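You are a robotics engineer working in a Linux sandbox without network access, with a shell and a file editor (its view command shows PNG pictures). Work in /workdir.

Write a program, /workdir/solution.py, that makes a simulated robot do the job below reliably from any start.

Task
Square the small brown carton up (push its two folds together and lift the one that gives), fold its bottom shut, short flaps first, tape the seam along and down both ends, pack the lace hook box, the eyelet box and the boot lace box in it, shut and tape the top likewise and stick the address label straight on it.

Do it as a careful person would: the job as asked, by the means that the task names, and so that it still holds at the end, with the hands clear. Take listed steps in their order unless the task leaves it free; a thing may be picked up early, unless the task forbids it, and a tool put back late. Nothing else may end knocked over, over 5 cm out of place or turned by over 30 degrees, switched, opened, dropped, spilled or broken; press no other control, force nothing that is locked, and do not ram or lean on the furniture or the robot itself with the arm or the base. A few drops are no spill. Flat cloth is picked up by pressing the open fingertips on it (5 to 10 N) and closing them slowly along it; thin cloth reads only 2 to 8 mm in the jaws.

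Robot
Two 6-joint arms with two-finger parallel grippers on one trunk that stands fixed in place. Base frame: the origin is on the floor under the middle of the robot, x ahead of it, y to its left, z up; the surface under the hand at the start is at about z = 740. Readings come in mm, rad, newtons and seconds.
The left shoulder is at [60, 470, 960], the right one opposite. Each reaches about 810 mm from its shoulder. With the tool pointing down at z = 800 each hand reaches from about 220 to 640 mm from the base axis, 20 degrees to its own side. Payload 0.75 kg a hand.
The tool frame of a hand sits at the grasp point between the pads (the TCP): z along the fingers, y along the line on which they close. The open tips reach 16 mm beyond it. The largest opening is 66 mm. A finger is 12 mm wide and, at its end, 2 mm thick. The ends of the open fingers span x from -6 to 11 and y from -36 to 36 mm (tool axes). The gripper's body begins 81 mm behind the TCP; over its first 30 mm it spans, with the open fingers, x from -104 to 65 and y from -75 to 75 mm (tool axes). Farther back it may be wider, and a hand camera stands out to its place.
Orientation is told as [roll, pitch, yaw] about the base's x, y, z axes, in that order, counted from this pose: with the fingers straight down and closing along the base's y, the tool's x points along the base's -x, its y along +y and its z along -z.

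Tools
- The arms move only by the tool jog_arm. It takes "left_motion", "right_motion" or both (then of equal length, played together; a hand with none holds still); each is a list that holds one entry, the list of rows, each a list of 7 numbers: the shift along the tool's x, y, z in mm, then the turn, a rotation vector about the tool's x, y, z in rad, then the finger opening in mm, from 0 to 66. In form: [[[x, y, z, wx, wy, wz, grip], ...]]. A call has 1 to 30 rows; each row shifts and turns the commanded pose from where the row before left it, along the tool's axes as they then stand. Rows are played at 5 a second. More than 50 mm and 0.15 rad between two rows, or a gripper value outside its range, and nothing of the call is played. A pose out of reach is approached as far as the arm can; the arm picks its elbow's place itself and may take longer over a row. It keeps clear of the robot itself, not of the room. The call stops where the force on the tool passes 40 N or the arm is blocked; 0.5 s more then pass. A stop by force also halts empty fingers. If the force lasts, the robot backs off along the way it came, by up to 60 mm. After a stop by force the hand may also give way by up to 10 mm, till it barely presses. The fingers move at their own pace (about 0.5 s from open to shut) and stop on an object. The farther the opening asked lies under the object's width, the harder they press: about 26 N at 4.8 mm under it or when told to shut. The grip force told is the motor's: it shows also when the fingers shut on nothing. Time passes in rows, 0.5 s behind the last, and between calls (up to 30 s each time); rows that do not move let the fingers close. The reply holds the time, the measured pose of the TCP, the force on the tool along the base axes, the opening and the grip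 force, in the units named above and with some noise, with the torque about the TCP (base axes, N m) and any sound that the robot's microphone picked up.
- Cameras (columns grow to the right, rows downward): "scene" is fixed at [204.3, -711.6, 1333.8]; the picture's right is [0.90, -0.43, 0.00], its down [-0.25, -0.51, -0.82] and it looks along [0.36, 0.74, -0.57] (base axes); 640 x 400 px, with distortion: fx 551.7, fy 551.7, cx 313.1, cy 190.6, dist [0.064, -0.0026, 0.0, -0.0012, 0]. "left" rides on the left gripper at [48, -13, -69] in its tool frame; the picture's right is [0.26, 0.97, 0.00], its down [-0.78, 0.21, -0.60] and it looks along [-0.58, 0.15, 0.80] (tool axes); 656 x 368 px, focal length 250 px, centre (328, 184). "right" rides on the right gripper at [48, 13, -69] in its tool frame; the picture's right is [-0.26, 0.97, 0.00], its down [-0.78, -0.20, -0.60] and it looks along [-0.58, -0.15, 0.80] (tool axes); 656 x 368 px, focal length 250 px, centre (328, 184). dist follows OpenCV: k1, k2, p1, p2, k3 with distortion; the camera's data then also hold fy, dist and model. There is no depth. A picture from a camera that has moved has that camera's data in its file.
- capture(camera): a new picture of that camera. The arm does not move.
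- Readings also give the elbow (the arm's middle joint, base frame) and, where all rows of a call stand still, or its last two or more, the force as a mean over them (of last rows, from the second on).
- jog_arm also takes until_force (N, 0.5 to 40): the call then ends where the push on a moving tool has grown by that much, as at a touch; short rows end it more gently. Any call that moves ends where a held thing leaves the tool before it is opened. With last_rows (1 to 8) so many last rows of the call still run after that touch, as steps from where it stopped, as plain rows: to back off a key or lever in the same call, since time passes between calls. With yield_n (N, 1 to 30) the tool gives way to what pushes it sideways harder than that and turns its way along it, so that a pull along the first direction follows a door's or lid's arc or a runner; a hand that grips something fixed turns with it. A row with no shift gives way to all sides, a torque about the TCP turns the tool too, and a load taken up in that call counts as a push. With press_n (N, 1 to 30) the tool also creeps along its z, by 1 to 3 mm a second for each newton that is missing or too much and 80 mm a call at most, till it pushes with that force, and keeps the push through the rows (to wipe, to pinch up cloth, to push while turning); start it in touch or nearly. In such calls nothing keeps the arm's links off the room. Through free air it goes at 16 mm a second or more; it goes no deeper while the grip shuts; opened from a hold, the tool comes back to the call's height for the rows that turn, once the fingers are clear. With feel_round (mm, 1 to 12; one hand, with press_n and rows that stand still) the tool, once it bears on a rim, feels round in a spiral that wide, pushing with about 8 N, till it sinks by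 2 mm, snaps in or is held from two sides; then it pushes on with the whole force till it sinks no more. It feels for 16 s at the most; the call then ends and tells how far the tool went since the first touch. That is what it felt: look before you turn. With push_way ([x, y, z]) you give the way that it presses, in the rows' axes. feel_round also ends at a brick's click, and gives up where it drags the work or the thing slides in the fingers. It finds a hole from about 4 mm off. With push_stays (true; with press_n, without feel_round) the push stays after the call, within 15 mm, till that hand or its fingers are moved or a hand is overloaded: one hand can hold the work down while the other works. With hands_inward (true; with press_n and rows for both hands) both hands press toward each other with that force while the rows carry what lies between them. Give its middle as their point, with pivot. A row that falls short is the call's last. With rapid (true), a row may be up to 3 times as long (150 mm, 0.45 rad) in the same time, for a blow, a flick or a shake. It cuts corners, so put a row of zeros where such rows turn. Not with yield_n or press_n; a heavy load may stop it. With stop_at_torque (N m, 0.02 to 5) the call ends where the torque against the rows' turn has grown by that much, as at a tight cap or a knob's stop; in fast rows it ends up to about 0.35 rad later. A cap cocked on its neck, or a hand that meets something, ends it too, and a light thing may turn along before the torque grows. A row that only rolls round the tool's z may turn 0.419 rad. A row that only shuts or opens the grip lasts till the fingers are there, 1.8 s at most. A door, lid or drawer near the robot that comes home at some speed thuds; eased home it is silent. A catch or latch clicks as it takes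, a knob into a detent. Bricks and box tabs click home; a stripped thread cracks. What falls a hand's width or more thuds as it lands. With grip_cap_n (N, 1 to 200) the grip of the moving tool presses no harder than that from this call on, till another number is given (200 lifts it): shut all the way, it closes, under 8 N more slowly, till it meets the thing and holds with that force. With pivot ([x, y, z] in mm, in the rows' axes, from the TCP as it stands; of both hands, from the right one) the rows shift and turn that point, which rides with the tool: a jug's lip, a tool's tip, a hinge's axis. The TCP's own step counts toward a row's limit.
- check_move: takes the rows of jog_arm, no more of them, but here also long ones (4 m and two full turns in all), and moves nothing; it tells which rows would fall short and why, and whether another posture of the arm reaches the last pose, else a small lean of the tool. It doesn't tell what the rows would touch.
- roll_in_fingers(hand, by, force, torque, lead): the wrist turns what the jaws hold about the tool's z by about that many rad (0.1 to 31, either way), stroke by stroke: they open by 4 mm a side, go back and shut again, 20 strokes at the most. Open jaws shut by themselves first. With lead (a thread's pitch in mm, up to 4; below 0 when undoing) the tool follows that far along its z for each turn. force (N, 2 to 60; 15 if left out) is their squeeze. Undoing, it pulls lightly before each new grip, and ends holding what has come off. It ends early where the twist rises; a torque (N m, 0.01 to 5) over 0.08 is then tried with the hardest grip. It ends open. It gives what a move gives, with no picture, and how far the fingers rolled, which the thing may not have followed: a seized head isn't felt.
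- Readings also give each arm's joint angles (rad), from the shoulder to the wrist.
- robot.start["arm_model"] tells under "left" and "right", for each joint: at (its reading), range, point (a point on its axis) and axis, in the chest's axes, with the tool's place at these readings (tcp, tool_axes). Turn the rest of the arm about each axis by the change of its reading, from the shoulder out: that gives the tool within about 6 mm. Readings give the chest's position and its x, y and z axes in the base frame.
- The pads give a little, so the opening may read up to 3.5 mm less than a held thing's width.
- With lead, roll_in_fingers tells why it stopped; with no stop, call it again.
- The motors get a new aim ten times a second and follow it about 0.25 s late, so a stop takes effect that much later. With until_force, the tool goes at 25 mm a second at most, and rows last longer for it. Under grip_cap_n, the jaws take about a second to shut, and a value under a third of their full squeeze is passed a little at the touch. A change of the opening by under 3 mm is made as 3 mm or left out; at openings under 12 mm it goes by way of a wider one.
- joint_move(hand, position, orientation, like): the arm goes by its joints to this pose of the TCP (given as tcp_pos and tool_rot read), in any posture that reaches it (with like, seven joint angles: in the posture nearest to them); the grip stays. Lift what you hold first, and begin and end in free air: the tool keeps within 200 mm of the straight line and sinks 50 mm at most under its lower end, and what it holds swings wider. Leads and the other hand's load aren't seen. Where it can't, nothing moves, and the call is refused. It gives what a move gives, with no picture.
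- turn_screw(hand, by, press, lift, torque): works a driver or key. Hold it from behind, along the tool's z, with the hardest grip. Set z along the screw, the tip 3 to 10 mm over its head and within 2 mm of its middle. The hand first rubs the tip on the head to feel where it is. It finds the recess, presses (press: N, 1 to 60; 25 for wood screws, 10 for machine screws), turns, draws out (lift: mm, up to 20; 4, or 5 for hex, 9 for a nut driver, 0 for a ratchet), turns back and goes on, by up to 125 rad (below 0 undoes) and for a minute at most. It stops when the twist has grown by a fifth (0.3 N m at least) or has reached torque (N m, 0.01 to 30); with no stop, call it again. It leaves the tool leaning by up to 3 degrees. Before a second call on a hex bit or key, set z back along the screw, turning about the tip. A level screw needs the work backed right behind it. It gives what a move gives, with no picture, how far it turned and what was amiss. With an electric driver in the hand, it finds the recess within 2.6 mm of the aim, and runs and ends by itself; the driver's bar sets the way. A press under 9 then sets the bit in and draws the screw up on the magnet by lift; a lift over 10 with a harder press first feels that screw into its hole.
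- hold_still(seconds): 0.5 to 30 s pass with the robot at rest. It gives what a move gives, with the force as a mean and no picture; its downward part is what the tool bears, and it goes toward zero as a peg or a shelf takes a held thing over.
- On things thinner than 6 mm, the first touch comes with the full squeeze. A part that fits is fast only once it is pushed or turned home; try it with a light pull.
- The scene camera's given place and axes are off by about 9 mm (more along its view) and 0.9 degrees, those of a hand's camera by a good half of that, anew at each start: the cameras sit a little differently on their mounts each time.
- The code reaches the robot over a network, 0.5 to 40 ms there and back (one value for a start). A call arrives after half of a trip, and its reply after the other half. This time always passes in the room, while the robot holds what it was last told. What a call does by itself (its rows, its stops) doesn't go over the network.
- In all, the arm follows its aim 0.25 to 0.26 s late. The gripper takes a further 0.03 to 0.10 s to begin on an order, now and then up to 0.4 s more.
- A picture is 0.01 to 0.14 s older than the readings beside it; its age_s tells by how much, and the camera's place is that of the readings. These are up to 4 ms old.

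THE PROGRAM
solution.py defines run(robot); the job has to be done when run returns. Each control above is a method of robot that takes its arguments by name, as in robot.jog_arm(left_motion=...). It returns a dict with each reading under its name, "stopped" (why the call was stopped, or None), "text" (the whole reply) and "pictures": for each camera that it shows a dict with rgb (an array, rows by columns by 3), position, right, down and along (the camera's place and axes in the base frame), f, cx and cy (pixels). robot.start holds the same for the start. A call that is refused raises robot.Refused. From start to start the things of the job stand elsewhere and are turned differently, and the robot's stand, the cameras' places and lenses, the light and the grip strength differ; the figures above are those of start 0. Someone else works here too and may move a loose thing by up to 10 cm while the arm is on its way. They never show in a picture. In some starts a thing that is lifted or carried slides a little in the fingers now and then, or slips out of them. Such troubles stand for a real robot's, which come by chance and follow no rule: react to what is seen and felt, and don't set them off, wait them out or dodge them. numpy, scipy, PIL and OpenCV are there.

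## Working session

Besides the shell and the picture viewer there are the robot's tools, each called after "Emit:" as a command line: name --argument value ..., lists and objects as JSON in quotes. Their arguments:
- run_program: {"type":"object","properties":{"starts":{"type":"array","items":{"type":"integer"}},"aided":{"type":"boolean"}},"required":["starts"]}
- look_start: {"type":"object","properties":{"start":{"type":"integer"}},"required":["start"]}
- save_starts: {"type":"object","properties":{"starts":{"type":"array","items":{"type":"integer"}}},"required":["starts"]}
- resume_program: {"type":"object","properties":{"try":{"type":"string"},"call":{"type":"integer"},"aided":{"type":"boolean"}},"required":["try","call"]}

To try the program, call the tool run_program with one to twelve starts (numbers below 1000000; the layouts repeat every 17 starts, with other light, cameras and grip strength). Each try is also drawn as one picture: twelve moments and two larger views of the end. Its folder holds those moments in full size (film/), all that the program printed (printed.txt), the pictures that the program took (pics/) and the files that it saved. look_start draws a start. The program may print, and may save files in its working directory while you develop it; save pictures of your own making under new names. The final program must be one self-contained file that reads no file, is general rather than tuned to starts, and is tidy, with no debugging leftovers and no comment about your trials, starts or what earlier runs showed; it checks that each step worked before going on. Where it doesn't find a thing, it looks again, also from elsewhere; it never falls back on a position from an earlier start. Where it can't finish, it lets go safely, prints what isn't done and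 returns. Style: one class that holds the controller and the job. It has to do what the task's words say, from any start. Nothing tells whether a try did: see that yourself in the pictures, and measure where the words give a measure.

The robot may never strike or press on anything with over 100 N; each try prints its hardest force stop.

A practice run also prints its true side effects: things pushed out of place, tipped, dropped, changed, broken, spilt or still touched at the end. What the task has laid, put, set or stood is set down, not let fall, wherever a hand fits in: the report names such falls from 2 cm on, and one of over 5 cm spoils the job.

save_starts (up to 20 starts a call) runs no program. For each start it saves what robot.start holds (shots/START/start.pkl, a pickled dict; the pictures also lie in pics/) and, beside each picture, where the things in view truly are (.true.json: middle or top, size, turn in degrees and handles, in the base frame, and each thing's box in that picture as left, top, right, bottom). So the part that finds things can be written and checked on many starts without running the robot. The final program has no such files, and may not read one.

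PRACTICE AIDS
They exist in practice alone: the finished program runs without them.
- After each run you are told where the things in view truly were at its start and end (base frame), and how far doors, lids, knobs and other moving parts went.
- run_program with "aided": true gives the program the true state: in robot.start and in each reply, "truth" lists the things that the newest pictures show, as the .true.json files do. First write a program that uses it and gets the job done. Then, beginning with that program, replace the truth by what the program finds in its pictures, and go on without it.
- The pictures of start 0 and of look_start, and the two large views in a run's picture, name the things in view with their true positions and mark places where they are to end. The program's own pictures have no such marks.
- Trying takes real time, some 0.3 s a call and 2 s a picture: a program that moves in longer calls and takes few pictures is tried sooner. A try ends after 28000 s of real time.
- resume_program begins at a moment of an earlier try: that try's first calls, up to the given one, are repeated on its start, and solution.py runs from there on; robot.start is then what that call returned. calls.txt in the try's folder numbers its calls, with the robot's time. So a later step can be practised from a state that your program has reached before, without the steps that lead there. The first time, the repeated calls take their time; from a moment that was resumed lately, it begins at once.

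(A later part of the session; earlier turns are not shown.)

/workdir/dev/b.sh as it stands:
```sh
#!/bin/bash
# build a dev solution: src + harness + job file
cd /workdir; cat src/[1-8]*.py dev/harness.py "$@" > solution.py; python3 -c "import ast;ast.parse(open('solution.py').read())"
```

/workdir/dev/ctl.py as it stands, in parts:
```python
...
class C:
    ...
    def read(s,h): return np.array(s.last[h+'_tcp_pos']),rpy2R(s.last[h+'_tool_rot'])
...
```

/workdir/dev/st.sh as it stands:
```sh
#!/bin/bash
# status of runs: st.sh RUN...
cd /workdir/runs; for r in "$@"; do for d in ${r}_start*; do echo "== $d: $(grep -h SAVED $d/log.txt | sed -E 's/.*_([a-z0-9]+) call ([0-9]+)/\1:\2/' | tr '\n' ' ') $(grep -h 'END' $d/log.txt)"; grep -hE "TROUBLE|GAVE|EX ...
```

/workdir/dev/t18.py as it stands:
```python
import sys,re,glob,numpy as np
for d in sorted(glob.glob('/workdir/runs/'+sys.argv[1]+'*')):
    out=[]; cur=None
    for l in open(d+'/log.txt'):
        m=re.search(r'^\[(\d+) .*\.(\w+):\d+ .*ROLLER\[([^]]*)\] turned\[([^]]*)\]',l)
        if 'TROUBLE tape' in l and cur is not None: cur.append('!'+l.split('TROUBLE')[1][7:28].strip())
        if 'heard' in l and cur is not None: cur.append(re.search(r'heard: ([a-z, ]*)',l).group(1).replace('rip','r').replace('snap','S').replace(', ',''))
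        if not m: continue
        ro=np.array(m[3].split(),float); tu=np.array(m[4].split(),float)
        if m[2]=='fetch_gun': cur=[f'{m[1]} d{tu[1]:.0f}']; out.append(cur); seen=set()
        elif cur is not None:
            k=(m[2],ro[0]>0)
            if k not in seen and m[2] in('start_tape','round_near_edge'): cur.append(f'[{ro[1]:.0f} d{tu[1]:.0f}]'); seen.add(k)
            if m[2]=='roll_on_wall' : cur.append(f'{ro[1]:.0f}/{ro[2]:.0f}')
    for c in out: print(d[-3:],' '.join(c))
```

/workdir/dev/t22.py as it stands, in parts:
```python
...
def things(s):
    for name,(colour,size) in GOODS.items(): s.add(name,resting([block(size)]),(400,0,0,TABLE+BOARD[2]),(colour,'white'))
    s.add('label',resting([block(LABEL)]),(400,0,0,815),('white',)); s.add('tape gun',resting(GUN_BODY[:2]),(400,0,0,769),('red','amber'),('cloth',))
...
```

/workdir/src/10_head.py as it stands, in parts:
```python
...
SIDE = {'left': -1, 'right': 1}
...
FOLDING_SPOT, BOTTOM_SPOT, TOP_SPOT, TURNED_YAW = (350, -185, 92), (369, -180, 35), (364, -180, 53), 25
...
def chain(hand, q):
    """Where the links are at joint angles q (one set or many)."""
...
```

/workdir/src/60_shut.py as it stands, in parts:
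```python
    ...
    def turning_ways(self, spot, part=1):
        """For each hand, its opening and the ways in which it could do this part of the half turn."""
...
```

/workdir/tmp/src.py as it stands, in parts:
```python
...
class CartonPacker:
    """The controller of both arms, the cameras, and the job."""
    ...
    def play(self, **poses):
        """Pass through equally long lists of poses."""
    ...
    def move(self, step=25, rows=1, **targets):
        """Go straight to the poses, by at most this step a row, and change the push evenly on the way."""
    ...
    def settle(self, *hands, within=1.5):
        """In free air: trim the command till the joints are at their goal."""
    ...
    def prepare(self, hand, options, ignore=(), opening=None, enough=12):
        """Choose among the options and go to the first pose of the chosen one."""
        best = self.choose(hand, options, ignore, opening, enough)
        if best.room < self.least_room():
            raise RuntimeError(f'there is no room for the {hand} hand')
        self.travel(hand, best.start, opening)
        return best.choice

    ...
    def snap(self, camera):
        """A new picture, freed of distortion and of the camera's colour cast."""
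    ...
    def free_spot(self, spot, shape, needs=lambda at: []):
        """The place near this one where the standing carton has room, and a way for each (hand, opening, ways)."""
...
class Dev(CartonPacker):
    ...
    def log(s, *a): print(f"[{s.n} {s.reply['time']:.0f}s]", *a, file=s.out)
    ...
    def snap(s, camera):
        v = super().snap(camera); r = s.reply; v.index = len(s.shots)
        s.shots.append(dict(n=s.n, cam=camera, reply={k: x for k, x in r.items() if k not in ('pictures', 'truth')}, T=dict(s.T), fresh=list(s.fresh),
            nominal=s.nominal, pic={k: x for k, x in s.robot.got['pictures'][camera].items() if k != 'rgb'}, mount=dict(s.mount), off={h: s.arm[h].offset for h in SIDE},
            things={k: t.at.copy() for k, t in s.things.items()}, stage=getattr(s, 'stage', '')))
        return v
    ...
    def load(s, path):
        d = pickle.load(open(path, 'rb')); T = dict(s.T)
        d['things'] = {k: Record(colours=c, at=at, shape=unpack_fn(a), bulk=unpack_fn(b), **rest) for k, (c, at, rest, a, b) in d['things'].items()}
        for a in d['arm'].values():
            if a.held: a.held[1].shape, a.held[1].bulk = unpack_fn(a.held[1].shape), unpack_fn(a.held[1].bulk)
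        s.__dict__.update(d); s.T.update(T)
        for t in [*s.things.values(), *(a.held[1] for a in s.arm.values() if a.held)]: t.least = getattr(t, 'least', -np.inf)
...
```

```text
truly, at the start (base frame, mm): small brown carton middle [418.0, -100.0, 742.0], turned -90.0 degrees; lace hook box middle [369.0, 117.0, 766.0], turned 87.0 degrees; small brown carton inside top [373.0, -100.0, 813.0], turned -90.0 degrees; eyelet box middle [374.0, 204.0, 765.0], turned 86.0 degrees; boot lace box middle [379.0, 288.0, 764.0], turned 86.0 degrees; address label middle [522.0, 220.0, 815.0], turned -90.0 degrees; goods board middle [374.0, 202.0, 744.0], turned 87.0 degrees; small brown carton left bottom flap middle [336.0, -70.0, 748.0], turned to 0.0 degrees (shut 90.0, open 0.0); small brown carton front bottom flap middle [332.0, -100.0, 742.0], turned to 0.0 degrees (shut 90.0, open 0.0); label feeder middle [548.0, 220.0, 777.0], turned -90.0 degrees; small brown carton left wall middle [418.0, -70.0, 748.0], turned to 2.0 degrees (shut 90.0, open 0.0); small brown carton back bottom flap middle [332.0, -240.0, 751.0], turned to 0.0 degrees (shut 90.0, open 0.0); small brown carton right bottom flap middle [336.0, -270.0, 744.0], turned to -0.0 degrees (shut 90.0, open 0.0); small brown carton back wall middle [418.0, -240.0, 751.0], turned to 178.0 degrees (shut 90.0, open 0.0); small brown carton left top flap middle [500.0, -70.0, 748.0], turned to 0.0 degrees (shut 90.0, open 0.0); small brown carton right wall middle [418.0, -270.0, 744.0], turned to 2.0 degrees (shut 90.0, open 0.0)
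truly, at the end (base frame, mm): small brown carton middle [309.0, -140.0, 792.0], turned 52.0 degrees; boot lace box middle [375.0, -172.0, 795.0], turned 54.0 degrees; address label middle [522.0, 220.0, 815.0], turned -90.0 degrees; red tape gun middle [394.0, -539.0, 767.0], turned 110.0 degrees; orange t-shirt middle [456.0, -798.0, 783.0], its own corners (two of the hem, then the upper outer ends) [[550.0, -789.0, 744.0], [446.0, -817.0, 742.0], [536.0, -668.0, 752.0], [525.0, -857.0, 741.0]], the middle of its top edge [346.0, -765.0, 744.0], 12% lying open; edge fence middle [543.0, 652.0, 769.0], turned -180.0 degrees; small brown carton left wall middle [305.0, -262.0, 792.0], turned to 87.5 degrees (shut 90.0, open 0.0); small brown carton left top flap middle [326.0, -233.0, 836.0], turned to 94.4 degrees (shut 90.0, open 0.0)
truly, parts that move: small brown carton left bottom flap turns from 90 (shut) to 0 (open) degrees: 0 at the start, 0 to 155.5 on the way, 89.7 at the end; small brown carton front bottom flap turns from 90 (shut) to 0 (open) degrees: 0 at the start, 0 to 90.6 on the way, 90 at the end; small brown carton left wall turns from 90 (shut) to 0 (open) degrees: 2 at the start, 2 to 135 on the way, 87.5 at the end; small brown carton back bottom flap turns from 90 (shut) to 0 (open) degrees: 0 at the start, -18.5 to 90.5 on the way, 90 at the end; small brown carton right bottom flap turns from 90 (shut) to 0 (open) degrees: -0 at the start, -0 to 154.2 on the way, 89.7 at the end; small brown carton back wall turns from 90 (shut) to 0 (open) degrees: 178 at the start, 45 to 178 on the way, 92.5 at the end; small brown carton left top flap turns from 90 (shut) to 0 (open) degrees: 0 at the start, 0 to 155.8 on the way, 94.4 at the end;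 small brown carton right wall turns from 90 (shut) to 0 (open) degrees: 2 at the start, 2 to 135 on the way, 87.5 at the end
Trouble in tape1: the move was stopped (out of reach).
Trouble in pack2: the move was stopped (stopped in row 1 (left hand): the force on the tool passed its limit at 44 N (the readings are from after the stop); the commanded pose is now the measured one).
Trouble in tape2: the tape did not stick.
Trouble in tape2: 'tape gun'.
Trouble in tape2: the tape gun was not found.
Trouble in tape2: the tape gun was not found.

start 131: the program ran to its end; ended at 1349 s after 632 calls; force stops 0; side effects: none; picture: runs/091_start131/film.png
truly, at the start (base frame, mm): small brown carton middle [468.0, -200.0, 742.0], turned -90.0 degrees; lace hook box middle [393.0, 220.0, 766.0], turned -90.0 degrees; small brown carton inside top [423.0, -200.0, 813.0], turned -90.0 degrees; eyelet box middle [393.0, 133.0, 765.0], turned -90.0 degrees; boot lace box middle [393.0, 49.0, 764.0], turned -90.0 degrees; address label middle [572.0, 120.0, 815.0], turned -90.0 degrees; goods board middle [393.0, 135.0, 744.0], turned -90.0 degrees; small brown carton left bottom flap middle [386.0, -170.0, 748.0], turned to 0.0 degrees (shut 90.0, open 0.0); small brown carton front bottom flap middle [382.0, -200.0, 742.0], turned to 0.0 degrees (shut 90.0, open 0.0); small brown carton left wall middle [468.0, -170.0, 748.0], turned to 2.0 degrees (shut 90.0, open 0.0); label feeder middle [598.0, 120.0, 777.0], turned -90.0 degrees; small brown carton back bottom flap middle [382.0, -340.0, 751.0], turned to 0.0 degrees (shut 90.0, open 0.0); small brown carton right bottom flap middle [386.0, -370.0, 744.0], turned to -0.0 degrees (shut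 90.0, open 0.0); small brown carton back wall middle [468.0, -340.0, 751.0], turned to 178.0 degrees (shut 90.0, open 0.0); small brown carton left top flap middle [550.0, -170.0, 748.0], turned to 0.0 degrees (shut 90.0, open 0.0); small brown carton front top flap middle [554.0, -200.0, 742.0], turned to 0.0 degrees (shut 90.0, open 0.0)
truly, at the end (base frame, mm): small brown carton middle [305.0, -70.0, 861.0], turned -129.0 degrees; lace hook box middle [393.0, 220.0, 766.0], turned -90.0 degrees; small brown carton inside top [361.0, -115.0, 906.0], turned -129.0 degrees; eyelet box middle [393.0, 133.0, 765.0], turned -90.0 degrees; boot lace box middle [393.0, 49.0, 764.0], turned -90.0 degrees; address label middle [572.0, 120.0, 815.0], turned -90.0 degrees
truly, parts that move: small brown carton left bottom flap turns from 90 (shut) to 0 (open) degrees: 0 at the start, 0 to 151.7 on the way, 92.6 at the end; small brown carton front bottom flap turns from 90 (shut) to 0 (open) degrees: 0 at the start, 0 to 90.7 on the way, 90.4 at the end; small brown carton left wall turns from 90 (shut) to 0 (open) degrees: 2 at the start, 2 to 135 on the way, 87.7 at the end; small brown carton back bottom flap turns from 90 (shut) to 0 (open) degrees: 0 at the start, -8.6 to 90.5 on the way, 90.3 at the end; small brown carton right bottom flap turns from 90 (shut) to 0 (open) degrees: -0 at the start, -0 to 154.8 on the way, 93.7 at the end; small brown carton back wall turns from 90 (shut) to 0 (open) degrees: 178 at the start, 45 to 178 on the way, 92.3 at the end; small brown carton left top flap turns from 90 (shut) to 0 (open) degrees: 0 at the start, 0 to 0.2 on the way, 0.1 at the end; small brown carton front top flap turns from 90 (shut) to 0 (open) degrees: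 0 at the start, -1 to 4 on the way, 1.9 at the end
Trouble in tape1: the move was stopped (out of reach).
Trouble in turn: there is no free place for the carton.
Trouble in turn: there is no free place for the carton.
Trouble in turn: there is no free place for the carton.
Trouble in turn: the move was stopped (out of reach).

start 132: the program ran to its end; ended at 876 s after 397 calls; force stops 1, the hardest at 40 N; side effects: none; picture: runs/091_start132/film.png
truly, at the start (base frame, mm): small brown carton middle [395.0, -118.0, 742.0], turned -76.0 degrees; lace hook box middle [342.0, 251.0, 766.0], turned -89.0 degrees; small brown carton inside top [352.0, -129.0, 813.0], turned -76.0 degrees; eyelet box middle [344.0, 164.0, 765.0], turned -89.0 degrees; boot lace box middle [345.0, 80.0, 764.0], turned -89.0 degrees; address label middle [472.0, 234.0, 815.0], turned -94.0 degrees; goods board middle [343.0, 166.0, 744.0], turned -89.0 degrees; label feeder middle [498.0, 232.0, 777.0], turned -94.0 degrees; small brown carton left bottom flap middle [308.0, -109.0, 748.0], turned to 0.0 degrees (shut 90.0, open 0.0); small brown carton front bottom flap middle [311.0, -139.0, 742.0], turned to 0.0 degrees (shut 90.0, open 0.0); small brown carton left wall middle [387.0, -89.0, 748.0], turned to 2.0 degrees (shut 90.0, open 0.0); small brown carton back bottom flap middle [345.0, -275.0, 751.0], turned to 0.0 degrees (shut 90.0, open 0.0); small brown carton back wall middle [429.0, -254.0, 751.0], turned to 178.0 degrees (shut 90.0, open 0.0); small brown carton right bottom flap middle [356.0, -303.0, 744.0], turned to -0.0 degrees (shut 90.0, open 0.0); small brown carton left top flap middle [467.0, -69.0, 748.0], turned to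 0.0 degrees (shut 90.0, open 0.0); small brown carton right wall middle [436.0, -283.0, 744.0], turned to 2.0 degrees (shut 90.0, open 0.0)
truly, at the end (base frame, mm): small brown carton middle [380.0, -226.0, 861.0], turned 16.0 degrees; lace hook box middle [342.0, 251.0, 766.0], turned -89.0 degrees; small brown carton inside top [360.0, -157.0, 906.0], turned 16.0 degrees; eyelet box middle [344.0, 164.0, 765.0], turned -89.0 degrees; boot lace box middle [342.0, 82.0, 764.0], turned -88.0 degrees; address label middle [472.0, 234.0, 815.0], turned -94.0 degrees; small brown carton front bottom flap middle [381.0, -227.0, 948.0], turned to -1.2 degrees (shut 90.0, open 0.0); small brown carton left bottom flap middle [267.0, -184.0, 944.0], turned to 1.5 degrees (shut 90.0, open 0.0); red tape gun middle [453.0, -480.0, 769.0], turned 3.0 degrees; small brown carton left wall middle [266.0, -185.0, 861.0], turned to 87.1 degrees (shut 90.0, open 0.0); small brown carton right bottom flap middle [429.0, -135.0, 896.0], turned to 109.8 degrees (shut 90.0, open 0.0); small brown carton front top flap middle [380.0, -226.0, 775.0], turned to -0.0 degrees (shut 90.0, open 0.0); small brown carton back bottom flap middle [346.0, -84.0, 948.0], turned to -3.2 degrees (shut 90.0, open 0.0); label feeder middle [498.0, 232.0, 777.0], turned -94.0 degrees
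truly, parts that move: small brown carton left bottom flap turns from 90 (shut) to 0 (open) degrees: 0 at the start, 0 to 8.6 on the way, 1.5 at the end; small brown carton front bottom flap turns from 90 (shut) to 0 (open) degrees: 0 at the start, -3.8 to 0.1 on the way, -1.2 at the end; small brown carton left wall turns from 90 (shut) to 0 (open) degrees: 2 at the start, 2 to 132.8 on the way, 87.1 at the end; small brown carton back bottom flap turns from 90 (shut) to 0 (open) degrees: 0 at the start, -14.1 to 0.7 on the way, -3.2 at the end; small brown carton back wall turns from 90 (shut) to 0 (open) degrees: 178 at the start, 47.2 to 178 on the way, 92.9 at the end; small brown carton right bottom flap turns from 90 (shut) to 0 (open) degrees: -0 at the start, -0 to 165.6 on the way, 109.8 at the end; small brown carton left top flap turns from 90 (shut) to 0 (open) degrees: 0 at the start, 0 to 1.3 on the way, 1.2 at the end; small brown carton right wall turns from 90 (shut) to 0 (open) degrees: 2 at the start, 2 to 132.8 on the way, 87.1 at the end
Trouble in short: a short flap still stands.
Trouble in crease1: the move was stopped (stopped in row 10 (right hand): the force on the tool passed its limit at 40 N (the readings are from after the stop); the commanded pose is now the measured one).
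Trouble in crease1: the move was stopped (out of reach).
Trouble in crease1: the fingers missed the short flap.
Trouble in crease1: there is no room for the right hand.

start 134: the program ran to its end; ended at 591 s after 278 calls; force stops 0; side effects: none; picture: runs/091_start134/film.png
truly, at the start (base frame, mm): small brown carton middle [452.0, -219.0, 742.0], turned -62.0 degrees; lace hook box middle [380.0, 314.0, 766.0], turned -87.0 degrees; small brown carton inside top [413.0, -239.0, 813.0], turned -62.0 degrees; eyelet box middle [385.0, 228.0, 765.0], turned -87.0 degrees; boot lace box middle [389.0, 144.0, 764.0], turned -87.0 degrees; address label middle [533.0, 73.0, 815.0], turned -79.0 degrees; small brown carton left bottom flap middle [365.0, -230.0, 748.0], turned to 0.0 degrees (shut 90.0, open 0.0); goods board middle [384.0, 230.0, 744.0], turned -87.0 degrees; small brown carton left wall middle [438.0, -192.0, 748.0], turned to 2.0 degrees (shut 90.0, open 0.0); small brown carton front bottom flap middle [376.0, -258.0, 742.0], turned to 0.0 degrees (shut 90.0, open 0.0); small brown carton left top flap middle [511.0, -154.0, 748.0], turned to 0.0 degrees (shut 90.0, open 0.0); label feeder middle [558.0, 77.0, 777.0], turned -79.0 degrees; small brown carton front top flap middle [529.0, -179.0, 742.0], turned to 0.0 degrees (shut 90.0, open 0.0); small brown carton back bottom flap middle [440.0, -383.0, 751.0], turned to 0.0 degrees (shut 90.0, open 0.0); small brown carton back wall middle [517.0, -343.0, 751.0], turned to 178.0 degrees (shut 90.0, open 0.0); small brown carton back top flap middle [593.0, -303.0, 751.0], turned to 0.0 degrees (shut 90.0, open 0.0)
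truly, at the end (base frame, mm): small brown carton middle [283.0, -306.0, 861.0], turned -33.0 degrees; lace hook box middle [380.0, 314.0, 766.0], turned -87.0 degrees; small brown carton inside top [322.0, -246.0, 906.0], turned -33.0 degrees; eyelet box middle [385.0, 228.0, 765.0], turned -87.0 degrees; boot lace box middle [389.0, 144.0, 764.0], turned -87.0 degrees; address label middle [533.0, 73.0, 815.0], turned -79.0 degrees; small brown carton right bottom flap middle [424.0, -318.0, 944.0], turned to -0.1 degrees (shut 90.0, open 0.0); small brown carton front bottom flap middle [283.0, -307.0, 948.0], turned to -1.3 degrees (shut 90.0, open 0.0); small brown carton right wall middle [425.0, -318.0, 861.0], turned to 70.4 degrees (shut 90.0, open 0.0); small brown carton back bottom flap middle [398.0, -215.0, 948.0], turned to -6.1 degrees (shut 90.0, open 0.0); small brown carton left bottom flap middle [255.0, -207.0, 944.0], turned to 0.7 degrees (shut 90.0, open 0.0); small brown carton back wall middle [396.0, -218.0, 861.0], turned to 109.6 degrees (shut 90.0, open 0.0); small brown carton right top flap middle [424.0, -318.0, 779.0], turned to -0.0 degrees (shut 90.0, open 0.0); red tape gun middle [470.0, -547.0, 769.0], turned -17.0 degrees; small brown carton left wall middle [255.0, -206.0, 861.0], turned to 70.4 degrees (shut 90.0, open 0.0); small brown carton front top flap middle [283.0, -306.0, 775.0], turned to 0.5 degrees (shut 90.0, open 0.0)
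truly, parts that move: small brown carton left bottom flap turns from 90 (shut) to 0 (open) degrees: 0 at the start, 0 to 2.5 on the way, 0.7 at the end; small brown carton left wall turns from 90 (shut) to 0 (open) degrees: 2 at the start, 2 to 132.4 on the way, 70.4 at the end; small brown carton front bottom flap turns from 90 (shut) to 0 (open) degrees: 0 at the start, -3.9 to 0.1 on the way, -1.3 at the end; small brown carton left top flap turns from 90 (shut) to 0 (open) degrees: 0 at the start, 0 to 0 on the way, 0 at the end; small brown carton front top flap turns from 90 (shut) to 0 (open) degrees: 0 at the start, -3.1 to 2.7 on the way, 0.5 at the end; small brown carton back bottom flap turns from 90 (shut) to 0 (open) degrees: 0 at the start, -20 to 0 on the way, -6.1 at the end; small brown carton back wall turns from 90 (shut) to 0 (open) degrees: 178 at the start, 47.6 to 178 on the way, 109.6 at the end; small brown carton back top flap turns from 90 (shut) to 0 (open) degrees: 0 at the start, -0.3 to 1.4 on the way, 0.6 at the end
Trouble in short: a short flap still stands.
Trouble in short: there is no room for the left hand.
Trouble in short: there is no room for the left hand.
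Trouble in short: there is no room for the left hand.
```

```bash
cd /workdir; cp -r src tmp/src_091; python3 dev/t18.py 091 | cut -c1-250; dev/st.sh 091 | grep -v SAVED | cut -c1-190 | grep -i trouble | head -0; grep -h "TROUBLE" runs/091_start{119,123,126,127,130}/log.txt | cut -c1-210
```

```text
119 290 d0 [7 d2] 9/-54 r 8/-50 r -4/-20 r rr r rr rr [18 d4] !the right arm cannot S
119 398 d2 [9 d2] 12/-45 r 12/-41 r r -1/-11 r r r rr r [-6 d0] -4/-21 r -4/-20 r -7/-51 S
119 779 d0 !the right arm did not
119 853 d-1 [-5 d-1] r -3/-48 r -5/-12 r r rr r rr [-9 d-1] -11/-17 -12/-18 r -11/-20 r -15/-49 rS
123 294 d-1 [-6 d-1] r -5/-44 r r -12/-12 r rr r r rr [-6 d-1] r -5/-31 r -2/-62 S !the move was stopped !the tape gun was not !the tape gun was not !the tape gun was not
124 283 d-2 [-8 d-2] r -7/-48 r -14/-13 r rr r rr r [-11 d-2] -11/-17 -10/-18 r -11/-18 r -11/-48 S
125 280 d-0 [0 d0] 1/-56 r 1/-51 r -3/-22 r rr r rr r [4 d1] Sr 10/-37 r 13/-61 S !the tape does not run
125 391 d-1 [-5 d-1] r -4/-47 r -9/-16 r rr r rr r [-6 d-1] -4/-14 -5/-14 r -6/-15 r -8/-44 S thud
126 306 d3 !there is no free way
126 372 d1 [-1 d-2] -2/-49 -3/-45 -3/-45 r -3/-46 r -8/-19 r rr r rr rr [7 d-1] r -0/-21 3/-24 r 2/-22 r 2/-54 S !the right arm did not thud
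126 855 d1 [4 d1] r 4/-42 r 3/-6 r rr r r rr [-0 d-0] 4/-24 r 2/-24 r -0/-52 SrSrS
127 283 d-6 !the move was stopped
127 336 d1 [23 d4] 24/-52 20/-46 20/-45 18/-46 18/-46 17/-46 r 21/-55 34/-55 34/-50 31/-24 36/-23 49/-23 46/-21 40/-26 14/-26 22/-22 22/-27 6/-26 r 10/-25 r S r r rr r [7 d2] r r !the right arm cannot rS
127 473 d2 !there is no room for
127 545 d3 !there is no room for
128 319 d2 [9 d2] 9/-47 r 8/-41 r 2/-12 r rr rr r rr [3 d-0] 9/-28 r 7/-29 r 6/-55 S
128 663 d3 [13 d3] r 14/-42 r 10/-6 r rr rr r rr [3 d1] 3/-24 3/-24 r 5/-22 r 2/-52 SrS
129 307 d-0 [1 d-0] r 0/-42 r -7/-8 r rr r rr r [-4 d-1] -4/-18 -4/-18 r -4/-18 r -6/-48 S
129 638 d2 [14 d2] r 16/-37 r 9/1 r rr r rr rr [5 d-0] 5/-19 5/-19 r 7/-19 r 3/-52 S
130 308 d-0 [-2 d-1] r -7/-50 r -10/-17 r r rr rr rr [-9 d-2] -8/-23 -7/-23 r -6/-23 r -12/-54 S !the move was stopped
130 698 d0 [17 d4] 22/-44 18/-42 18/-43 16/-42 16/-42 r 16/-42 r 7/-12 S [-112 d-32] -113/10 -115/15 -115/20 -116/24 -117/30 -118/35 -113/-1 -96/-1 -104/31 -99/0 -125/-2 -133/30 -127/-1 -142/-2 -148/32 -143/-1 -82/-3 -89/34 -83/-0 -112/-4 -120/43 -11
131 289 d1 [17 d3] r 15/-46 r -0/-12 S [-100 d-23] -112/6 -110/10 -113/17 -112/21 -114/26 -115/32 -112/-20 -117/-18 -104/28 -111/-9 -114/-7 -116/28 -122/-13 -133/-14 -143/25 -137/-12 -71/-2 -95/28 -79/-5 -113/-52 -61/-16 -75/-25 -87/-18 -80/16 !the m
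131 483 d-1 [-4 d-1] -5/-47 -5/-45 -6/-46 r -7/-45 r -7/-18 r r rr r rr [4 d-1] r 1/-27 r 7/-49 S
[320 694s] TROUBLE tape1 the right arm cannot reach its place @shut_and_tape>finish_tape>round_near_edge>roll>move
[654 1261s] TROUBLE pack2 the move was stopped (stopped in row 5 (right hand): the held thing left the tool; the commanded pose is now the measured one) @pack>pick>nudge>move
[788 1540s] TROUBLE tape2 the right arm did not get to its place @shut_and_tape>start_tape>prepare>travel
[345 700s] TROUBLE tape1 the move was stopped (stopped in row 9 (right hand): the held thing left the tool; the commanded pose is now the measured one) @shut_and_tape>return_gun>travel>sweep
[398 790s] TROUBLE tape1 the tape gun was not found @shut_and_tape>inspect>refresh>find
[447 869s] TROUBLE tape1 the tape gun was not found @shut_and_tape>inspect>refresh>find
[502 960s] TROUBLE tape1 the tape gun was not found @shut_and_tape>inspect>refresh>find
[306 652s] TROUBLE tape1 there is no free way for the right arm @shut_and_tape>start_tape>prepare>travel>route
[424 860s] TROUBLE tape1 the right arm did not get to its place @shut_and_tape>return_gun>travel
[535 1068s] TROUBLE pack0 the move was stopped (stopped in row 5 (left hand): the held thing left the tool; the commanded pose is now the measured one) @pack>pass_on>pick>nudge>move
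[637 1243s] TROUBLE pack1 the move was stopped (stopped in row 18 (right hand): the held thing left the tool; the commanded pose is now the measured one) @pack>prepare>travel>sweep
[662 1299s] TROUBLE pack1 there is no room for the right hand @pack>pick>reach_for>prepare
[283 639s] TROUBLE tape1 the move was stopped (stopped in row 8 (right hand): the held thing left the tool; the commanded pose is now the measured one) @shut_and_tape>fetch_gun>move
[399 836s] TROUBLE tape1 the right arm cannot reach its place @shut_and_tape>finish_tape>round_near_edge>roll>move
[473 974s] TROUBLE tape1 there is no room for the right hand @shut_and_tape>start_tape>prepare
[545 1110s] TROUBLE tape1 there is no room for the right hand @shut_and_tape>start_tape>prepare
[357 774s] TROUBLE tape1 the move was stopped (out of reach) @shut_and_tape>return_gun>move
[547 1108s] TROUBLE pack2 the move was stopped (stopped in row 1 (left hand): the force on the tool passed its limit at 44 N (the readings are from after the stop); the commanded pose is now the measured one) @
[825 1584s] TROUBLE tape2 the tape did not stick @shut_and_tape>finish_tape>touch_wall>roll_on_wall
[856 1634s] TROUBLE tape2 KeyError('tape gun')e gun', 'right', dip=70, distance=330)
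[905 1717s] TROUBLE tape2 the tape gun was not found @shut_and_tape>inspect>refresh>find
[954 1805s] TROUBLE tape2 the tape gun was not found @shut_and_tape>inspect>refresh>find
```

```bash
cd /workdir; for r in 132 134; do awk '/===== short/{c++} c==1' runs/091_start$r/log.txt | head -14 | cut -c1-235; done; for r in 124 125; do awk '/===== turn/{c++} c==1' runs/091_start$r/log.txt | head -13 | grep -v settle | cut -c1-235; done
```

```text
[207 429s] ===== short
[207 429s]   choose right ((35, 42), 180) room 84 [ -3.  -4. 122.  57.  78.  64.] 0.0s
[208 432s]   choose left ((35, 42), 0) room 93 [ 49.  18.  92.  58.  38. -76.] 0.0s
[210 438s]    .face_flaps:1308  L tip[349.5 -49.3 958.5] m[0 -0 -1] F[-8 10 0] R tip[356.6 -288.4 961.3] m[-0.8 -0.7 2.4] F[1 -1 5] 
[211 439s]    .settle:478  R tip[357.4 -287.8 958 ] m[-0 -0.1 -0.9] F[-1 -1 4] 
[212 444s]    .start_short_flaps:1321  L tip[351.4 -121.9 937.2] m[-0.3 -6.8 26.3] F[1 1 15] R tip[355.6 -221.2 911.5] m[0.5 -1.1 0.7] F[2 -3 5] TRUE [ 340.6 -163.   861. ] -33.0 tilt 90 W 26.9 {'leftB': 6, 'frontB': -4, 'backB': -4, '
[213 447s]    .wait 40.2 40.2 0.1 TRUE [ 340.5 -163.1  861. ] -33.0 tilt 90 W 26.8 {'leftB': 6, 'frontB': -4, 'backB': -4, 'rightB': 3, 'backT': -3}
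[214 450s]    .start_short_flaps:1323  L tip[350.7 -93.6 948.2] m[-0.3 -0.3 -2.5] F[10 -16 -2] R tip[356.3 -241.2 950.4] m[0.5 0.7 -0.2] F[2 2 -8] TRUE [ 355.2 -167.7  875. ] -27.0 tilt 91 W 54.0 {'backB': -3}
[225 477s]   measure carton [52, 53, 54] from [ 353.4 -167.6   91.9   75.8    0.8   50.    -1.3   50. ] to [ 349.6 -155.8  138.8   68.8  -17.9    0.4  -14.3    2.6] sup 0.51 sh 0.96 TRUE [ 352.4 -160.4  861. ] -30.0 tilt 90 W 60.1 {'ba
[225 477s] TROUBLE short a short flap still stands @start_short_flaps
[226 481s]    .fingers:493  R tip[381.2 -471.3 1102.5] m[0 -1.3 2.9] F[-2 1 -2] TRUE [ 352.4 -160.4  861. ] -30.0 tilt 90 W 60.1 {'backB': -3}
[229 488s]    .fingers:493  L tip[380.7 468.7 1099.5] m[-0.5 -1.3 -0.2] F[-0 1 -2] 
[232 494s]    .fingers:493  R tip[380.7 -471.3 1100.7] m[-0.5 -1.3 1.1] F[6 1 0] 
[235 500s]    .fingers:493  L tip[379.3 473 1099.2] m[-1.8 3 -0.4] F[-1 2 -2] 
[179 361s] ===== short
[179 361s]   choose right ((35, 42), 180) room 82 [ -7.  -2. 120.  55.  82.  62.] 0.0s
[180 365s]   choose left ((35, 42), 0) room 87 [ 51.  21.  87.  54.  36. -71.] 0.0s
[182 370s]    .face_flaps:1308  L tip[349.1 -75.8 959.7] m[-0.1 -1.7 0.2] F[-7 11 2] R tip[362.1 -309.9 958.2] m[0  0.5 -1.3] F[3 -2 5] 
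[183 371s]    .settle:478  L tip[349.4 -75.6 958.9] m[0.1 -1.6 -0.6] F[ 7 -10 -1] 
[184 372s]    .settle:478  L tip[349.2 -72.5 956.4] m[-0.1 1.5 -3.1] F[ 8 -14 -2] R tip[361.3 -310.3 957.3] m[-0.8 0.2 -2.2] F[11 -1 -2] 
[185 372s]    .settle:478  L tip[349.4 -73.4 958 ] m[0.1 0.7 -1.5] F[1 1 -6] R tip[360.9 -310.8 961.3] m[-1.2 -0.3 1.8] F[0 1 -6] 
[186 377s]    .start_short_flaps:1321  L tip[356.1 -137.3 909.9] m[3.3 2.6 -1 ] F[-9 16 2] R tip[367.1 -243.1 928.4] m[8.6 1.6 17.5] F[2 -4 21] TRUE [ 367.9 -201.   861. ] -35.0 tilt 90 W 31.4 {'leftB': 2, 'frontB': -4, 'frontT': -3, '
[187 380s]    .wait 40.0 40.6 1.2 TRUE [ 367.9 -200.1  861. ] -34.0 tilt 90 W 31.1 {'leftB': 2, 'frontB': -4, 'frontT': -3, 'backB': -8, 'rightB': 11}
[188 384s]    .start_short_flaps:1323  L tip[352 -118.1 949.5] m[0.4 -0.1 -1.1] F[12 -17 -2] R tip[361.6 -266.4 953.7] m[1.9 0.1 3.1] F[0 2 -7] TRUE [ 342.5 -205.5  889. ] -27.0 tilt 98 W 55.1 {'frontB': -3, 'backB': -8, 'rightB': 2}
[199 410s]   measure carton [43, 44, 45] from [ 355.6 -192.3   93.1   81.4   -2.8   50.    -3.    50. ] to [ 321.1 -257.4  102.4   76.6  -34.    50.8  -15.3   31.6] sup 0.22 sh 0.93 TRUE [ 339.6 -262.   861. ] -33.0 tilt 90 W 70.4 {'ba
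[199 410s]   measure carton [43, 44, 45] from [ 320.  -250.     0.    81.4   -2.8   50.    -3.    50. ] to [ 350.3 -261.3  -33.3   69.     1.4    1.4   -6.9   65. ] sup 0.81 sh 0.98 TRUE [ 339.6 -262.   861. ] -33.0 tilt 90 W 70.4 {'ba
[199 410s] TROUBLE short a short flap still stands @start_short_flaps
[200 414s]    .fingers:493  R tip[385.4 -472.7 1099.5] m[4.3 -2.7 -0.2] F[-0 -0 3] TRUE [ 339.6 -262.   861. ] -33.0 tilt 90 W 70.4 {'backB': -6}
[341 696s] ===== turn
[341 696s]   choose right 30 room 12 [  6.  50.  75.  61. 113.  77.] 0.0s
[342 703s]   choose left 0 room 10 [ 72.  34. 105.  28. -42. -18.] 0.0s
[346 709s]    .turn_over:1635  L tip[312.1 -96.6 844.5] m[-1.9 0 -1.5] F[-4 10 7] R tip[430.6 -255.7 845.6] m[-1.1 1.1 -0.4] F[-13 -2  6] w56.6 g0.0 
[348 711s]    .turn_over:1637  L tip[329.3 -115.6 846.2] m[1 0.4 0.2] F[-6 12 5] R tip[418.3 -237.9 845.8] m[0.9 -0.4 -0.2] F[15 2 -9] w56.6 g0.0 
[349 712s]    .turn_over:1638  L tip[331.3 -116.8 847.5] m[2.4 -0  1.5] F[-12 22  5] R tip[416.7 -235.4 846.2] m[-0.2 1.3 0.2] F[16 -9 -6] w56.7 g0.3 TRUE [ 376.9 -178.7  862. ] -144.0 tilt 90 W 87.7 {'leftB': 93, 'frontB': 90, 'backB'
[350 714s]    .turn_over:1639  L tip[331.7 -118.2 869.2] m[2.8 -1.4 1.2] F[-3 -3 -10] R tip[416.9 -236.8 867.7] m[0 -0.1 -0.3] F[20 -8 -8] w56.7 g0.3 TRUE [ 376.9 -180.7  883. ] -144.0 tilt 90 W 87.7 {'leftB': 93, 'frontB': 90, 'backB'
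[352 724s]   !! jog_arm ['stopped in row 16 (left hand): the force on the tool passed its limit at 40 N (the readings are from after the stop); the commanded pose is now the measured one'] [-1.4  1.2 -2. ] [ 7.4 -1.  -4.4]
[352 724s]    .turn_over:1640  L tip[346 -138.1 853.6] m[0 0 0] F[-1 1 -2] R tip[417 -267.4 838.5] m[0 0 0] F[7 -1 -4] w56.6 g0.0 TRUE [316.4 -77.4 851. ] 24.0 tilt 96 W 87.7 {'leftB': 92, 'frontB': 90, 'backB': 90, 'rightB': 92}
[352 724s] TROUBLE turn the move was stopped (stopped in row 16 (left hand): the force on the tool passed its limit at 40 N (the readings are from after the stop); the commanded pose is now the measured one) @turn_over>heed
[353 726s]    .fingers:493  R tip[417.5 -267.2 842.5] m[0.5 0.2 4 ] F[1 -1 -6] TRUE [ 370.8 -211.8  792. ] 25.0 tilt 90 W 87.7 {'leftB': 91, 'frontB': 90, 'backB': 90, 'rightB': 91}
[362 744s]    .fingers:493  R tip[187.6 -603.3 1033.9] m[-1.2 -0.7 -2.2] F[1 -4 3] 
[454 880s] ===== turn
[454 880s]   choose right 30 room 12 [  5.  49.  76.  61. 112.  76.] 0.0s
[455 885s]   choose left 0 room 19 [ 71.  34. 105.  25. -42. -16.] 0.0s
[459 891s]    .turn_over:1635  L tip[314.7 -96.3 844.3] m[-2  0.6 -1.7] F[-3 10 8] R tip[431.3 -258.9 846.6] m[0.1 0.4 0.6] F[-13 -2  6] w54.6 g0.0 
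[463 894s]    .turn_over:1637  L tip[330.1 -117.9 849.1] m[-0.4 -1.3 3.1] F[-5 13 5] R tip[417 -240.6 843.2] m[-0.5 -0.9 -2.8] F[15 1 -9] w54.6 g0.0 
[464 896s]    .turn_over:1638  L tip[332.7 -119.4 851 ] m[1.5 -2.1 5 ] F[-12 26  5] R tip[415.4 -239  843.5] m[-1.4 -0.1 -2.5] F[23 -10 -9] w54.6 g0.8 TRUE [ 373.5 -178.5  863. ] -145.0 tilt 90 W 87.4 {'leftB': 91, 'frontB': 90, 'backB
[465 897s]    .turn_over:1639  L tip[332 -120.2 871.3] m[0.8 -2.9 3.3] F[-4 -3 -11] R tip[415 -239.9 865.7] m[-1.9 -1 -2.3] F[22 -9 -10] w54.6 g0.0 TRUE [ 372.5 -179.5  883. ] -145.0 tilt 90 W 87.4 {'leftB': 91, 'frontB': 90, 'backB': 
[467 908s]   !! jog_arm ['stopped in row 16 (left hand): the force on the tool passed its limit at 40 N (the readings are from after the stop); the commanded pose is now the measured one'] [ 1.4 -2.1 -2.2] [ 9.4 -0.1 -5.5]
[467 908s]    .turn_over:1640  L tip[339.1 -120.6 857.9] m[0 0 0] F[1 -2 -2] R tip[409.6 -248.4 838.9] m[0 0 0] F[9 -0 -6] w54.6 g0.0 TRUE [303.6 -57.7 860. ] 25.0 tilt 94 W 87.4 {'leftB': 90, 'frontB': 90, 'backB': 90, 'rightB': 91}
[467 908s] TROUBLE turn the move was stopped (stopped in row 16 (left hand): the force on the tool passed its limit at 40 N (the readings are from after the stop); the commanded pose is now the measured one) @turn_over>heed
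```

```bash
cd /workdir; python3 - <<'EOF'
import glob,re,pickle,numpy as np
exec(open('/workdir/dev/off.py').read())
for d in sorted(glob.glob('runs/09[01]_start*')):
    L=[l for l in open(d+'/log.txt') if '.turn_over:' in l]
    if len(L)<5: continue
    T=pickle.load(open(d+'/trace.pkl','rb')); o=[]
    for l in L[2:6]:
        m=re.search(r'L tip\[([^]]*)\] m\[([^]]*)\] F\[([^]]*)\].*R tip.*? F\[([^]]*)\]',l); o.append('%2.0f/%2.0f m%s'%(np.linalg.norm(np.array(m[3].split(),float)),np.linalg.norm(np.array(m[4].split(),float)),np.array(m[2].split(),float).round().astype(int)))
    n=int(L[4][1:].split()[0]); t=[x for x in T if x['n']==n and x['h']=='left'][0]; c=chain('left',t['q'])
    print(d[-3:],' '.join(o[::2]+o[3:]),'q',np.degrees(t['q']).round().astype(int),'wrist',c.wrist.round())
EOF
for r in 132 134; do awk '/===== stand/{c++} /===== short/{c=0} c==1' runs/091_start$r/log.txt | grep -o "^.\{0,32\}\|TRUE.*W [0-9.]*" | paste -s | sed 's/TRUE \[[^]]*\]//g; s/\[[0-9]* [0-9]*s\]//g; s/  */ /g' | cut -c1-900; done
```

```text
101 28/16 m[4 2 0] 26/16 m[6 1 3] 27/15 m[5 0 3] q [ 62  48  95   6 -44  -1] wrist [266.  75. 877.]
103 24/17 m[ 3  2 -1] 24/14 m[-2 -3  1] 24/14 m[-3 -3  4] q [ 63  47 100  -7 -48   2] wrist [251.  90. 869.]
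104 27/22 m[ 2 -1  3] 33/18 m[ -8 -10  19] 23/16 m[-11 -11  16] q [ 63  46  97  -3 -44   1] wrist [256.  80. 883.]
105 33/25 m[ 2 -1  4] 27/18 m[6 0 6] 29/20 m[6 1 5] q [ 62  47  99   3 -45   6] wrist [261.  89. 876.]
111 29/15 m[ 2 -1  2] 31/18 m[-6 -8 15] 27/15 m[-11 -12  21] q [ 64  48  94  -2 -45  -3] wrist [254.  65. 878.]
113 22/25 m[ 1  0 -1] 20/12 m[-2 -3  5] 24/14 m[-2 -4  4] q [ 62  45 103  -1 -49   2] wrist [252. 102. 874.]
115 26/19 m[3 0 1] 22/10 m[-2 -4  6] 25/12 m[-4 -5  6] q [ 67  48  96   6 -44  -3] wrist [229.  66. 873.]
116 29/21 m[4 0 3] 25/10 m[-3 -4  8] 26/11 m[-3 -4  9] q [ 69  50  89  10 -43  -9] wrist [226.  38. 875.]
117 27/16 m[2 1 1] 21/14 m[1 0 5] 23/15 m[0 0 4] q [ 64  47  98  -2 -45  -1] wrist [245.  82. 871.]
119 26/17 m[-1 -2  0] 21/11 m[-4 -6  6] 25/15 m[-6 -6  8] q [ 67  46 101   8 -48  -3] wrist [224.  83. 872.]
124 26/19 m[2 0 2]  2/ 8 m[0 0 0] 13/12 m[-2  0 -2] q [ 63  48  92   0 -44   5] wrist [267.  63. 887.]
125 29/27 m[ 2 -2  5]  3/11 m[0 0 0] 13/11 m[-1  1  0] q [ 65  46  97  -5 -46   3] wrist [246.  73. 885.]
126 24/21 m[ 0 -1 -2] 23/14 m[ 0 -3  2] 22/15 m[ 0 -3  3] q [ 63  43 109  -1 -52   2] wrist [236. 121. 873.]
128 26/16 m[ 3 -1  2] 21/15 m[ 3 -1  7] 25/16 m[ 3 -1  5] q [ 63  47  98  -1 -46  -3] wrist [254.  82. 875.]
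129 33/16 m[ 5  1 -1] 28/14 m[7 0 4] 30/19 m[ 5 -1  4] q [ 65  51  89  -1 -41   0] wrist [254.  49. 874.]
130 26/25 m[ 6  1 -1] 24/13 m[ 0 -4  2] 26/13 m[ 0 -4  2] q [ 61  45 104  -2 -49   2] wrist [257. 110. 873.]
 ===== stand	 choose right (0, 27	 measure carton [48]	 -79.0 tilt 0 W 89.2	 .stand_up:1237 R 	 .carry_by_flap:122	 -79.0 tilt 0 W 88.9	 .settle:478 R tip	 -79.0 tilt 0 W 88.3	 .fingers:493 R ti	 -79.0 tilt 2 W 88.1	 .carry_by_flap:122	 -89.0 tilt 87 W 75.3	 .set_down:482 R t	 -89.0 tilt 90 W 75.4	 .settle:478 R tip	 -88.0 tilt 89 W 75.5	 .settle:478 R tip	 -88.0 tilt 89 W 76.3	 .set_down:485 R t	 -87.0 tilt 90 W 76.9	 .set_down:485 R t	 .set_down:487 R t	 .fingers:493 R ti	 .stand_up:1241 R 	 measure carton [49,	 -87.0 tilt 90 W 76.9	 SAVED /workdir/tmp/ck
 ===== stand	 choose right (0, 27	 measure carton [39]	 -67.0 tilt 0 W 88.7	 .stand_up:1237 R 	 .carry_by_flap:122	 -68.0 tilt 1 W 87.9	 .settle:478 R tip	 -68.0 tilt 1 W 87.7	 .fingers:493 R ti	 -68.0 tilt 0 W 87.7	 .carry_by_flap:122	 -88.0 tilt 81 W 83.9	 .set_down:482 R t	 -88.0 tilt 83 W 83.9	 .settle:478 R tip	 -89.0 tilt 84 W 83.4	 .settle:478 R tip	 -88.0 tilt 84 W 82.7	 .settle:478 R tip	 -88.0 tilt 84 W 82.7	 .set_down:485 R t	 -87.0 tilt 85 W 83.3	 .set_down:485 R t	 -87.0 tilt 87 W 82.4	 .set_down:485 R t	 -87.0 tilt 89 W 82.1	 .set_down:485 R t	 -87.0 tilt 90 W 82.1	 .set_down:485 R t	 -87.0 tilt 90 W 82.1	 .set_down:487 R t	 -87.0 tilt 90 W 82.1	 .fingers:493 R ti	 -87.0 tilt 90 W 82.1	 .stand_up:1241 R 	 measure carton [40,	 -87.0 tilt 90 W 82.1	 SAVED /workdir/tmp/ck
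```

```bash
cd /workdir; python3 - <<'EOF'
import glob,re,pickle,numpy as np
exec(open('/workdir/dev/off.py').read())
for d in ['runs/090_start104','runs/090_start111','runs/091_start119','runs/091_start126']:
    L=[l for l in open(d+'/log.txt') if '.turn_over:' in l]
    T=pickle.load(open(d+'/trace.pkl','rb'))
    for l in L[3:6]:
        n=int(l[1:].split()[0]); o=[]
        for t in [x for x in T if x['n']==n]: o.append(t['h'][0]+str((1000*(t['q']-t['cmd'])).round().astype(int))+str(np.round(t['F']).astype(int)))
        m=re.search(r'R tip\[([^]]*)\] m\[([^]]*)\]',l); print(d[-3:],*o,'Rm',m[2],(re.search(r'TRUE.*W',l) or [''])[0])
EOF
grep -A3 "stopped in row 16" runs/091_start125/log.txt | head -1 | cut -c1-100; grep -n "stopped in row 16\|^46[5-8]" runs/091_start125/calls.txt | cut -c1-200; ls runs/091_start125/film
```

```text
104 l[ 8 56  2  1 -5  0][  0  -6 -10] r[-28  46  -7 -13  -7  -3][19 -6 -9] Rm 0.2 1.1 -0.5 TRUE [ 377.4 -175.6  886. ] -145.0 tilt 91 W
104 l[ 10  -2  18 -19  -2   6][-16  26  12] r[-34  -6   8   8  11   6][ -5 -13  12] Rm 4.3 -0.3 6.5 TRUE [302.5 -54.1 849. ] 26.0 tilt 91 W
104 l[ 17   3  18 -14   3   0][-14  16   9] r[-38  -6  11   9   3 -10][ -4 -12  10] Rm 5.6 -1.1 4.9 TRUE [ 359.2 -187.1  826. ] 24.0 tilt 90 W
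111 l[ 9 55  4 -3  2  6][ -3  -4 -10] r[-29  45  -6 -16 -11  -6][20 -8 -9] Rm -0.9 0.9 -2  TRUE [ 381.  -190.9  886. ] -145.0 tilt 91 W
111 l[  8   3  20 -17  -1   2][-14  25  12] r[-32  -5   1   1   9  13][ -5 -12  12] Rm 3.2 -0  5  TRUE [308.  -67.8 844. ] 25.0 tilt 92 W
111 l[ 17  -3  20 -12  -3   0][-14  21  10] r[-36  -5   0   3   4  -6][ -4 -11  10] Rm 5.3 -0.8 4.3 TRUE [ 363.4 -202.4  828. ] 24.0 tilt 90 W
119 l[14 58  4  2 -3  3][ -3  -6 -11] r[-29  43  -4  -6 -12  -5][19 -5 -9] Rm -0.9 1.2 -0.3 TRUE [ 365.5 -165.   882. ] -140.0 tilt 89 W
119 l[  5  12  19 -12   7   5][-8 18  7] r[-31   1   7   0  -4  10][ -2 -10   5] Rm 0.8 -0.1 -0.1 TRUE [287.8 -44.5 831. ] 32.0 tilt 97 W
119 l[ 8  7 23 -2  8 -6][-11  21   9] r[-30  -2  12   4  -6   0][ -2 -12   8] Rm 0.1 0.4 0.2 TRUE [ 363.8 -165.3  810. ] 33.0 tilt 97 W
126 l[17 56  5 -5  2  7][ -5  -5 -11] r[-33  43  -3  -7 -12  -5][23 -4 -9] Rm -0.7 0.1 3.1 TRUE [ 351.4 -139.1  883. ] -134.0 tilt 89 W
126 l[ -1  15  18 -10  13   1][-9 20  7] r[-31  -1  -4  -9  -4   8][  8 -11   3] Rm -0.2 -1.5 2.5 TRUE [ 351.1 -140.2  825. ] 24.0 tilt 92 W
126 l[ 0 16 19 -6 11  2][-9 19  6] r[-30   0   9  -7  -2   0][ -3 -13   6] Rm 0.4 -1.2 3  TRUE [ 351.1 -140.2  803. ] 24.0 tilt 92 W
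[467 908s]   !! jog_arm ['stopped in row 16 (left hand): the force on the tool passed its limit at 4
465:465 904.0 s jog_arm
466:466 907.8 s jog_arm
467:467 909.8 s jog_arm
468:468 911.5 s jog_arm
00_0s.png
01_40s.png
02_108s.png
03_170s.png
04_272s.png
05_381s.png
06_540s.png
07_635s.png
08_722s.png
09_879s.png
10_1040s.png
11_1160s.png
```

```bash
cd /workdir; cat > dev/e50.py <<'EOF'
def carton_frame(s):
    s.snap('scene'); T=s.T; f=np.array(T['small brown carton']['centre'],float)
    return {k:np.array(T[k]['centre']) for k in ('small brown carton','back wall','left wall','right wall','inside top') if k in s.fresh}, T['small brown carton']['yaw'],T['small brown carton']['tilt']
def turn_over(self):
    s=self
    spot = self.free_spot((*self.things['carton'].at[:2], TURNED_YAW), upright_carton, self.turning_ways)
    pose = {hand: partial(self.clamping, hand, spot, self.prepare(hand, ways, ['carton'], opening)) for hand, opening, ways in self.turning_ways(spot)}
    def both(*where): return {hand: pose[hand](*where) for hand in SIDE}
    self.move(**both(0, 0, 25)); self.settle(*SIDE); self.move(8, **both(0, 0, 1)); self.move(8, 4, **both(0, 0, 0, 18)); self.move(5, **both(0, 22, 0, 18))
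    s.log('CF',carton_frame(s))
    for parts in np.linspace(0, 1, 46)[1:].reshape(9, 5):
        self.play(**{hand: [pose[hand](t, 22, 0, 18) for t in parts] for hand in SIDE}); s.log('CF',parts[-1],carton_frame(s))
    self.move(4, **both(1, -1, 0, 18)); s.log('CF',carton_frame(s))
    self.move(4, 3, **both(1, -1)); s.log('CF',carton_frame(s))
CartonPacker.turn_over=turn_over
EOF
dev/b.sh dev/j3.py dev/e50.py; echo turn > tmp/stop; grep -h "SAVED.*tape1" runs/091_start124/log.txt
```

```text
[341 696s] SAVED /workdir/tmp/ck/696.5_3760_-6056_tape1 call 341
```

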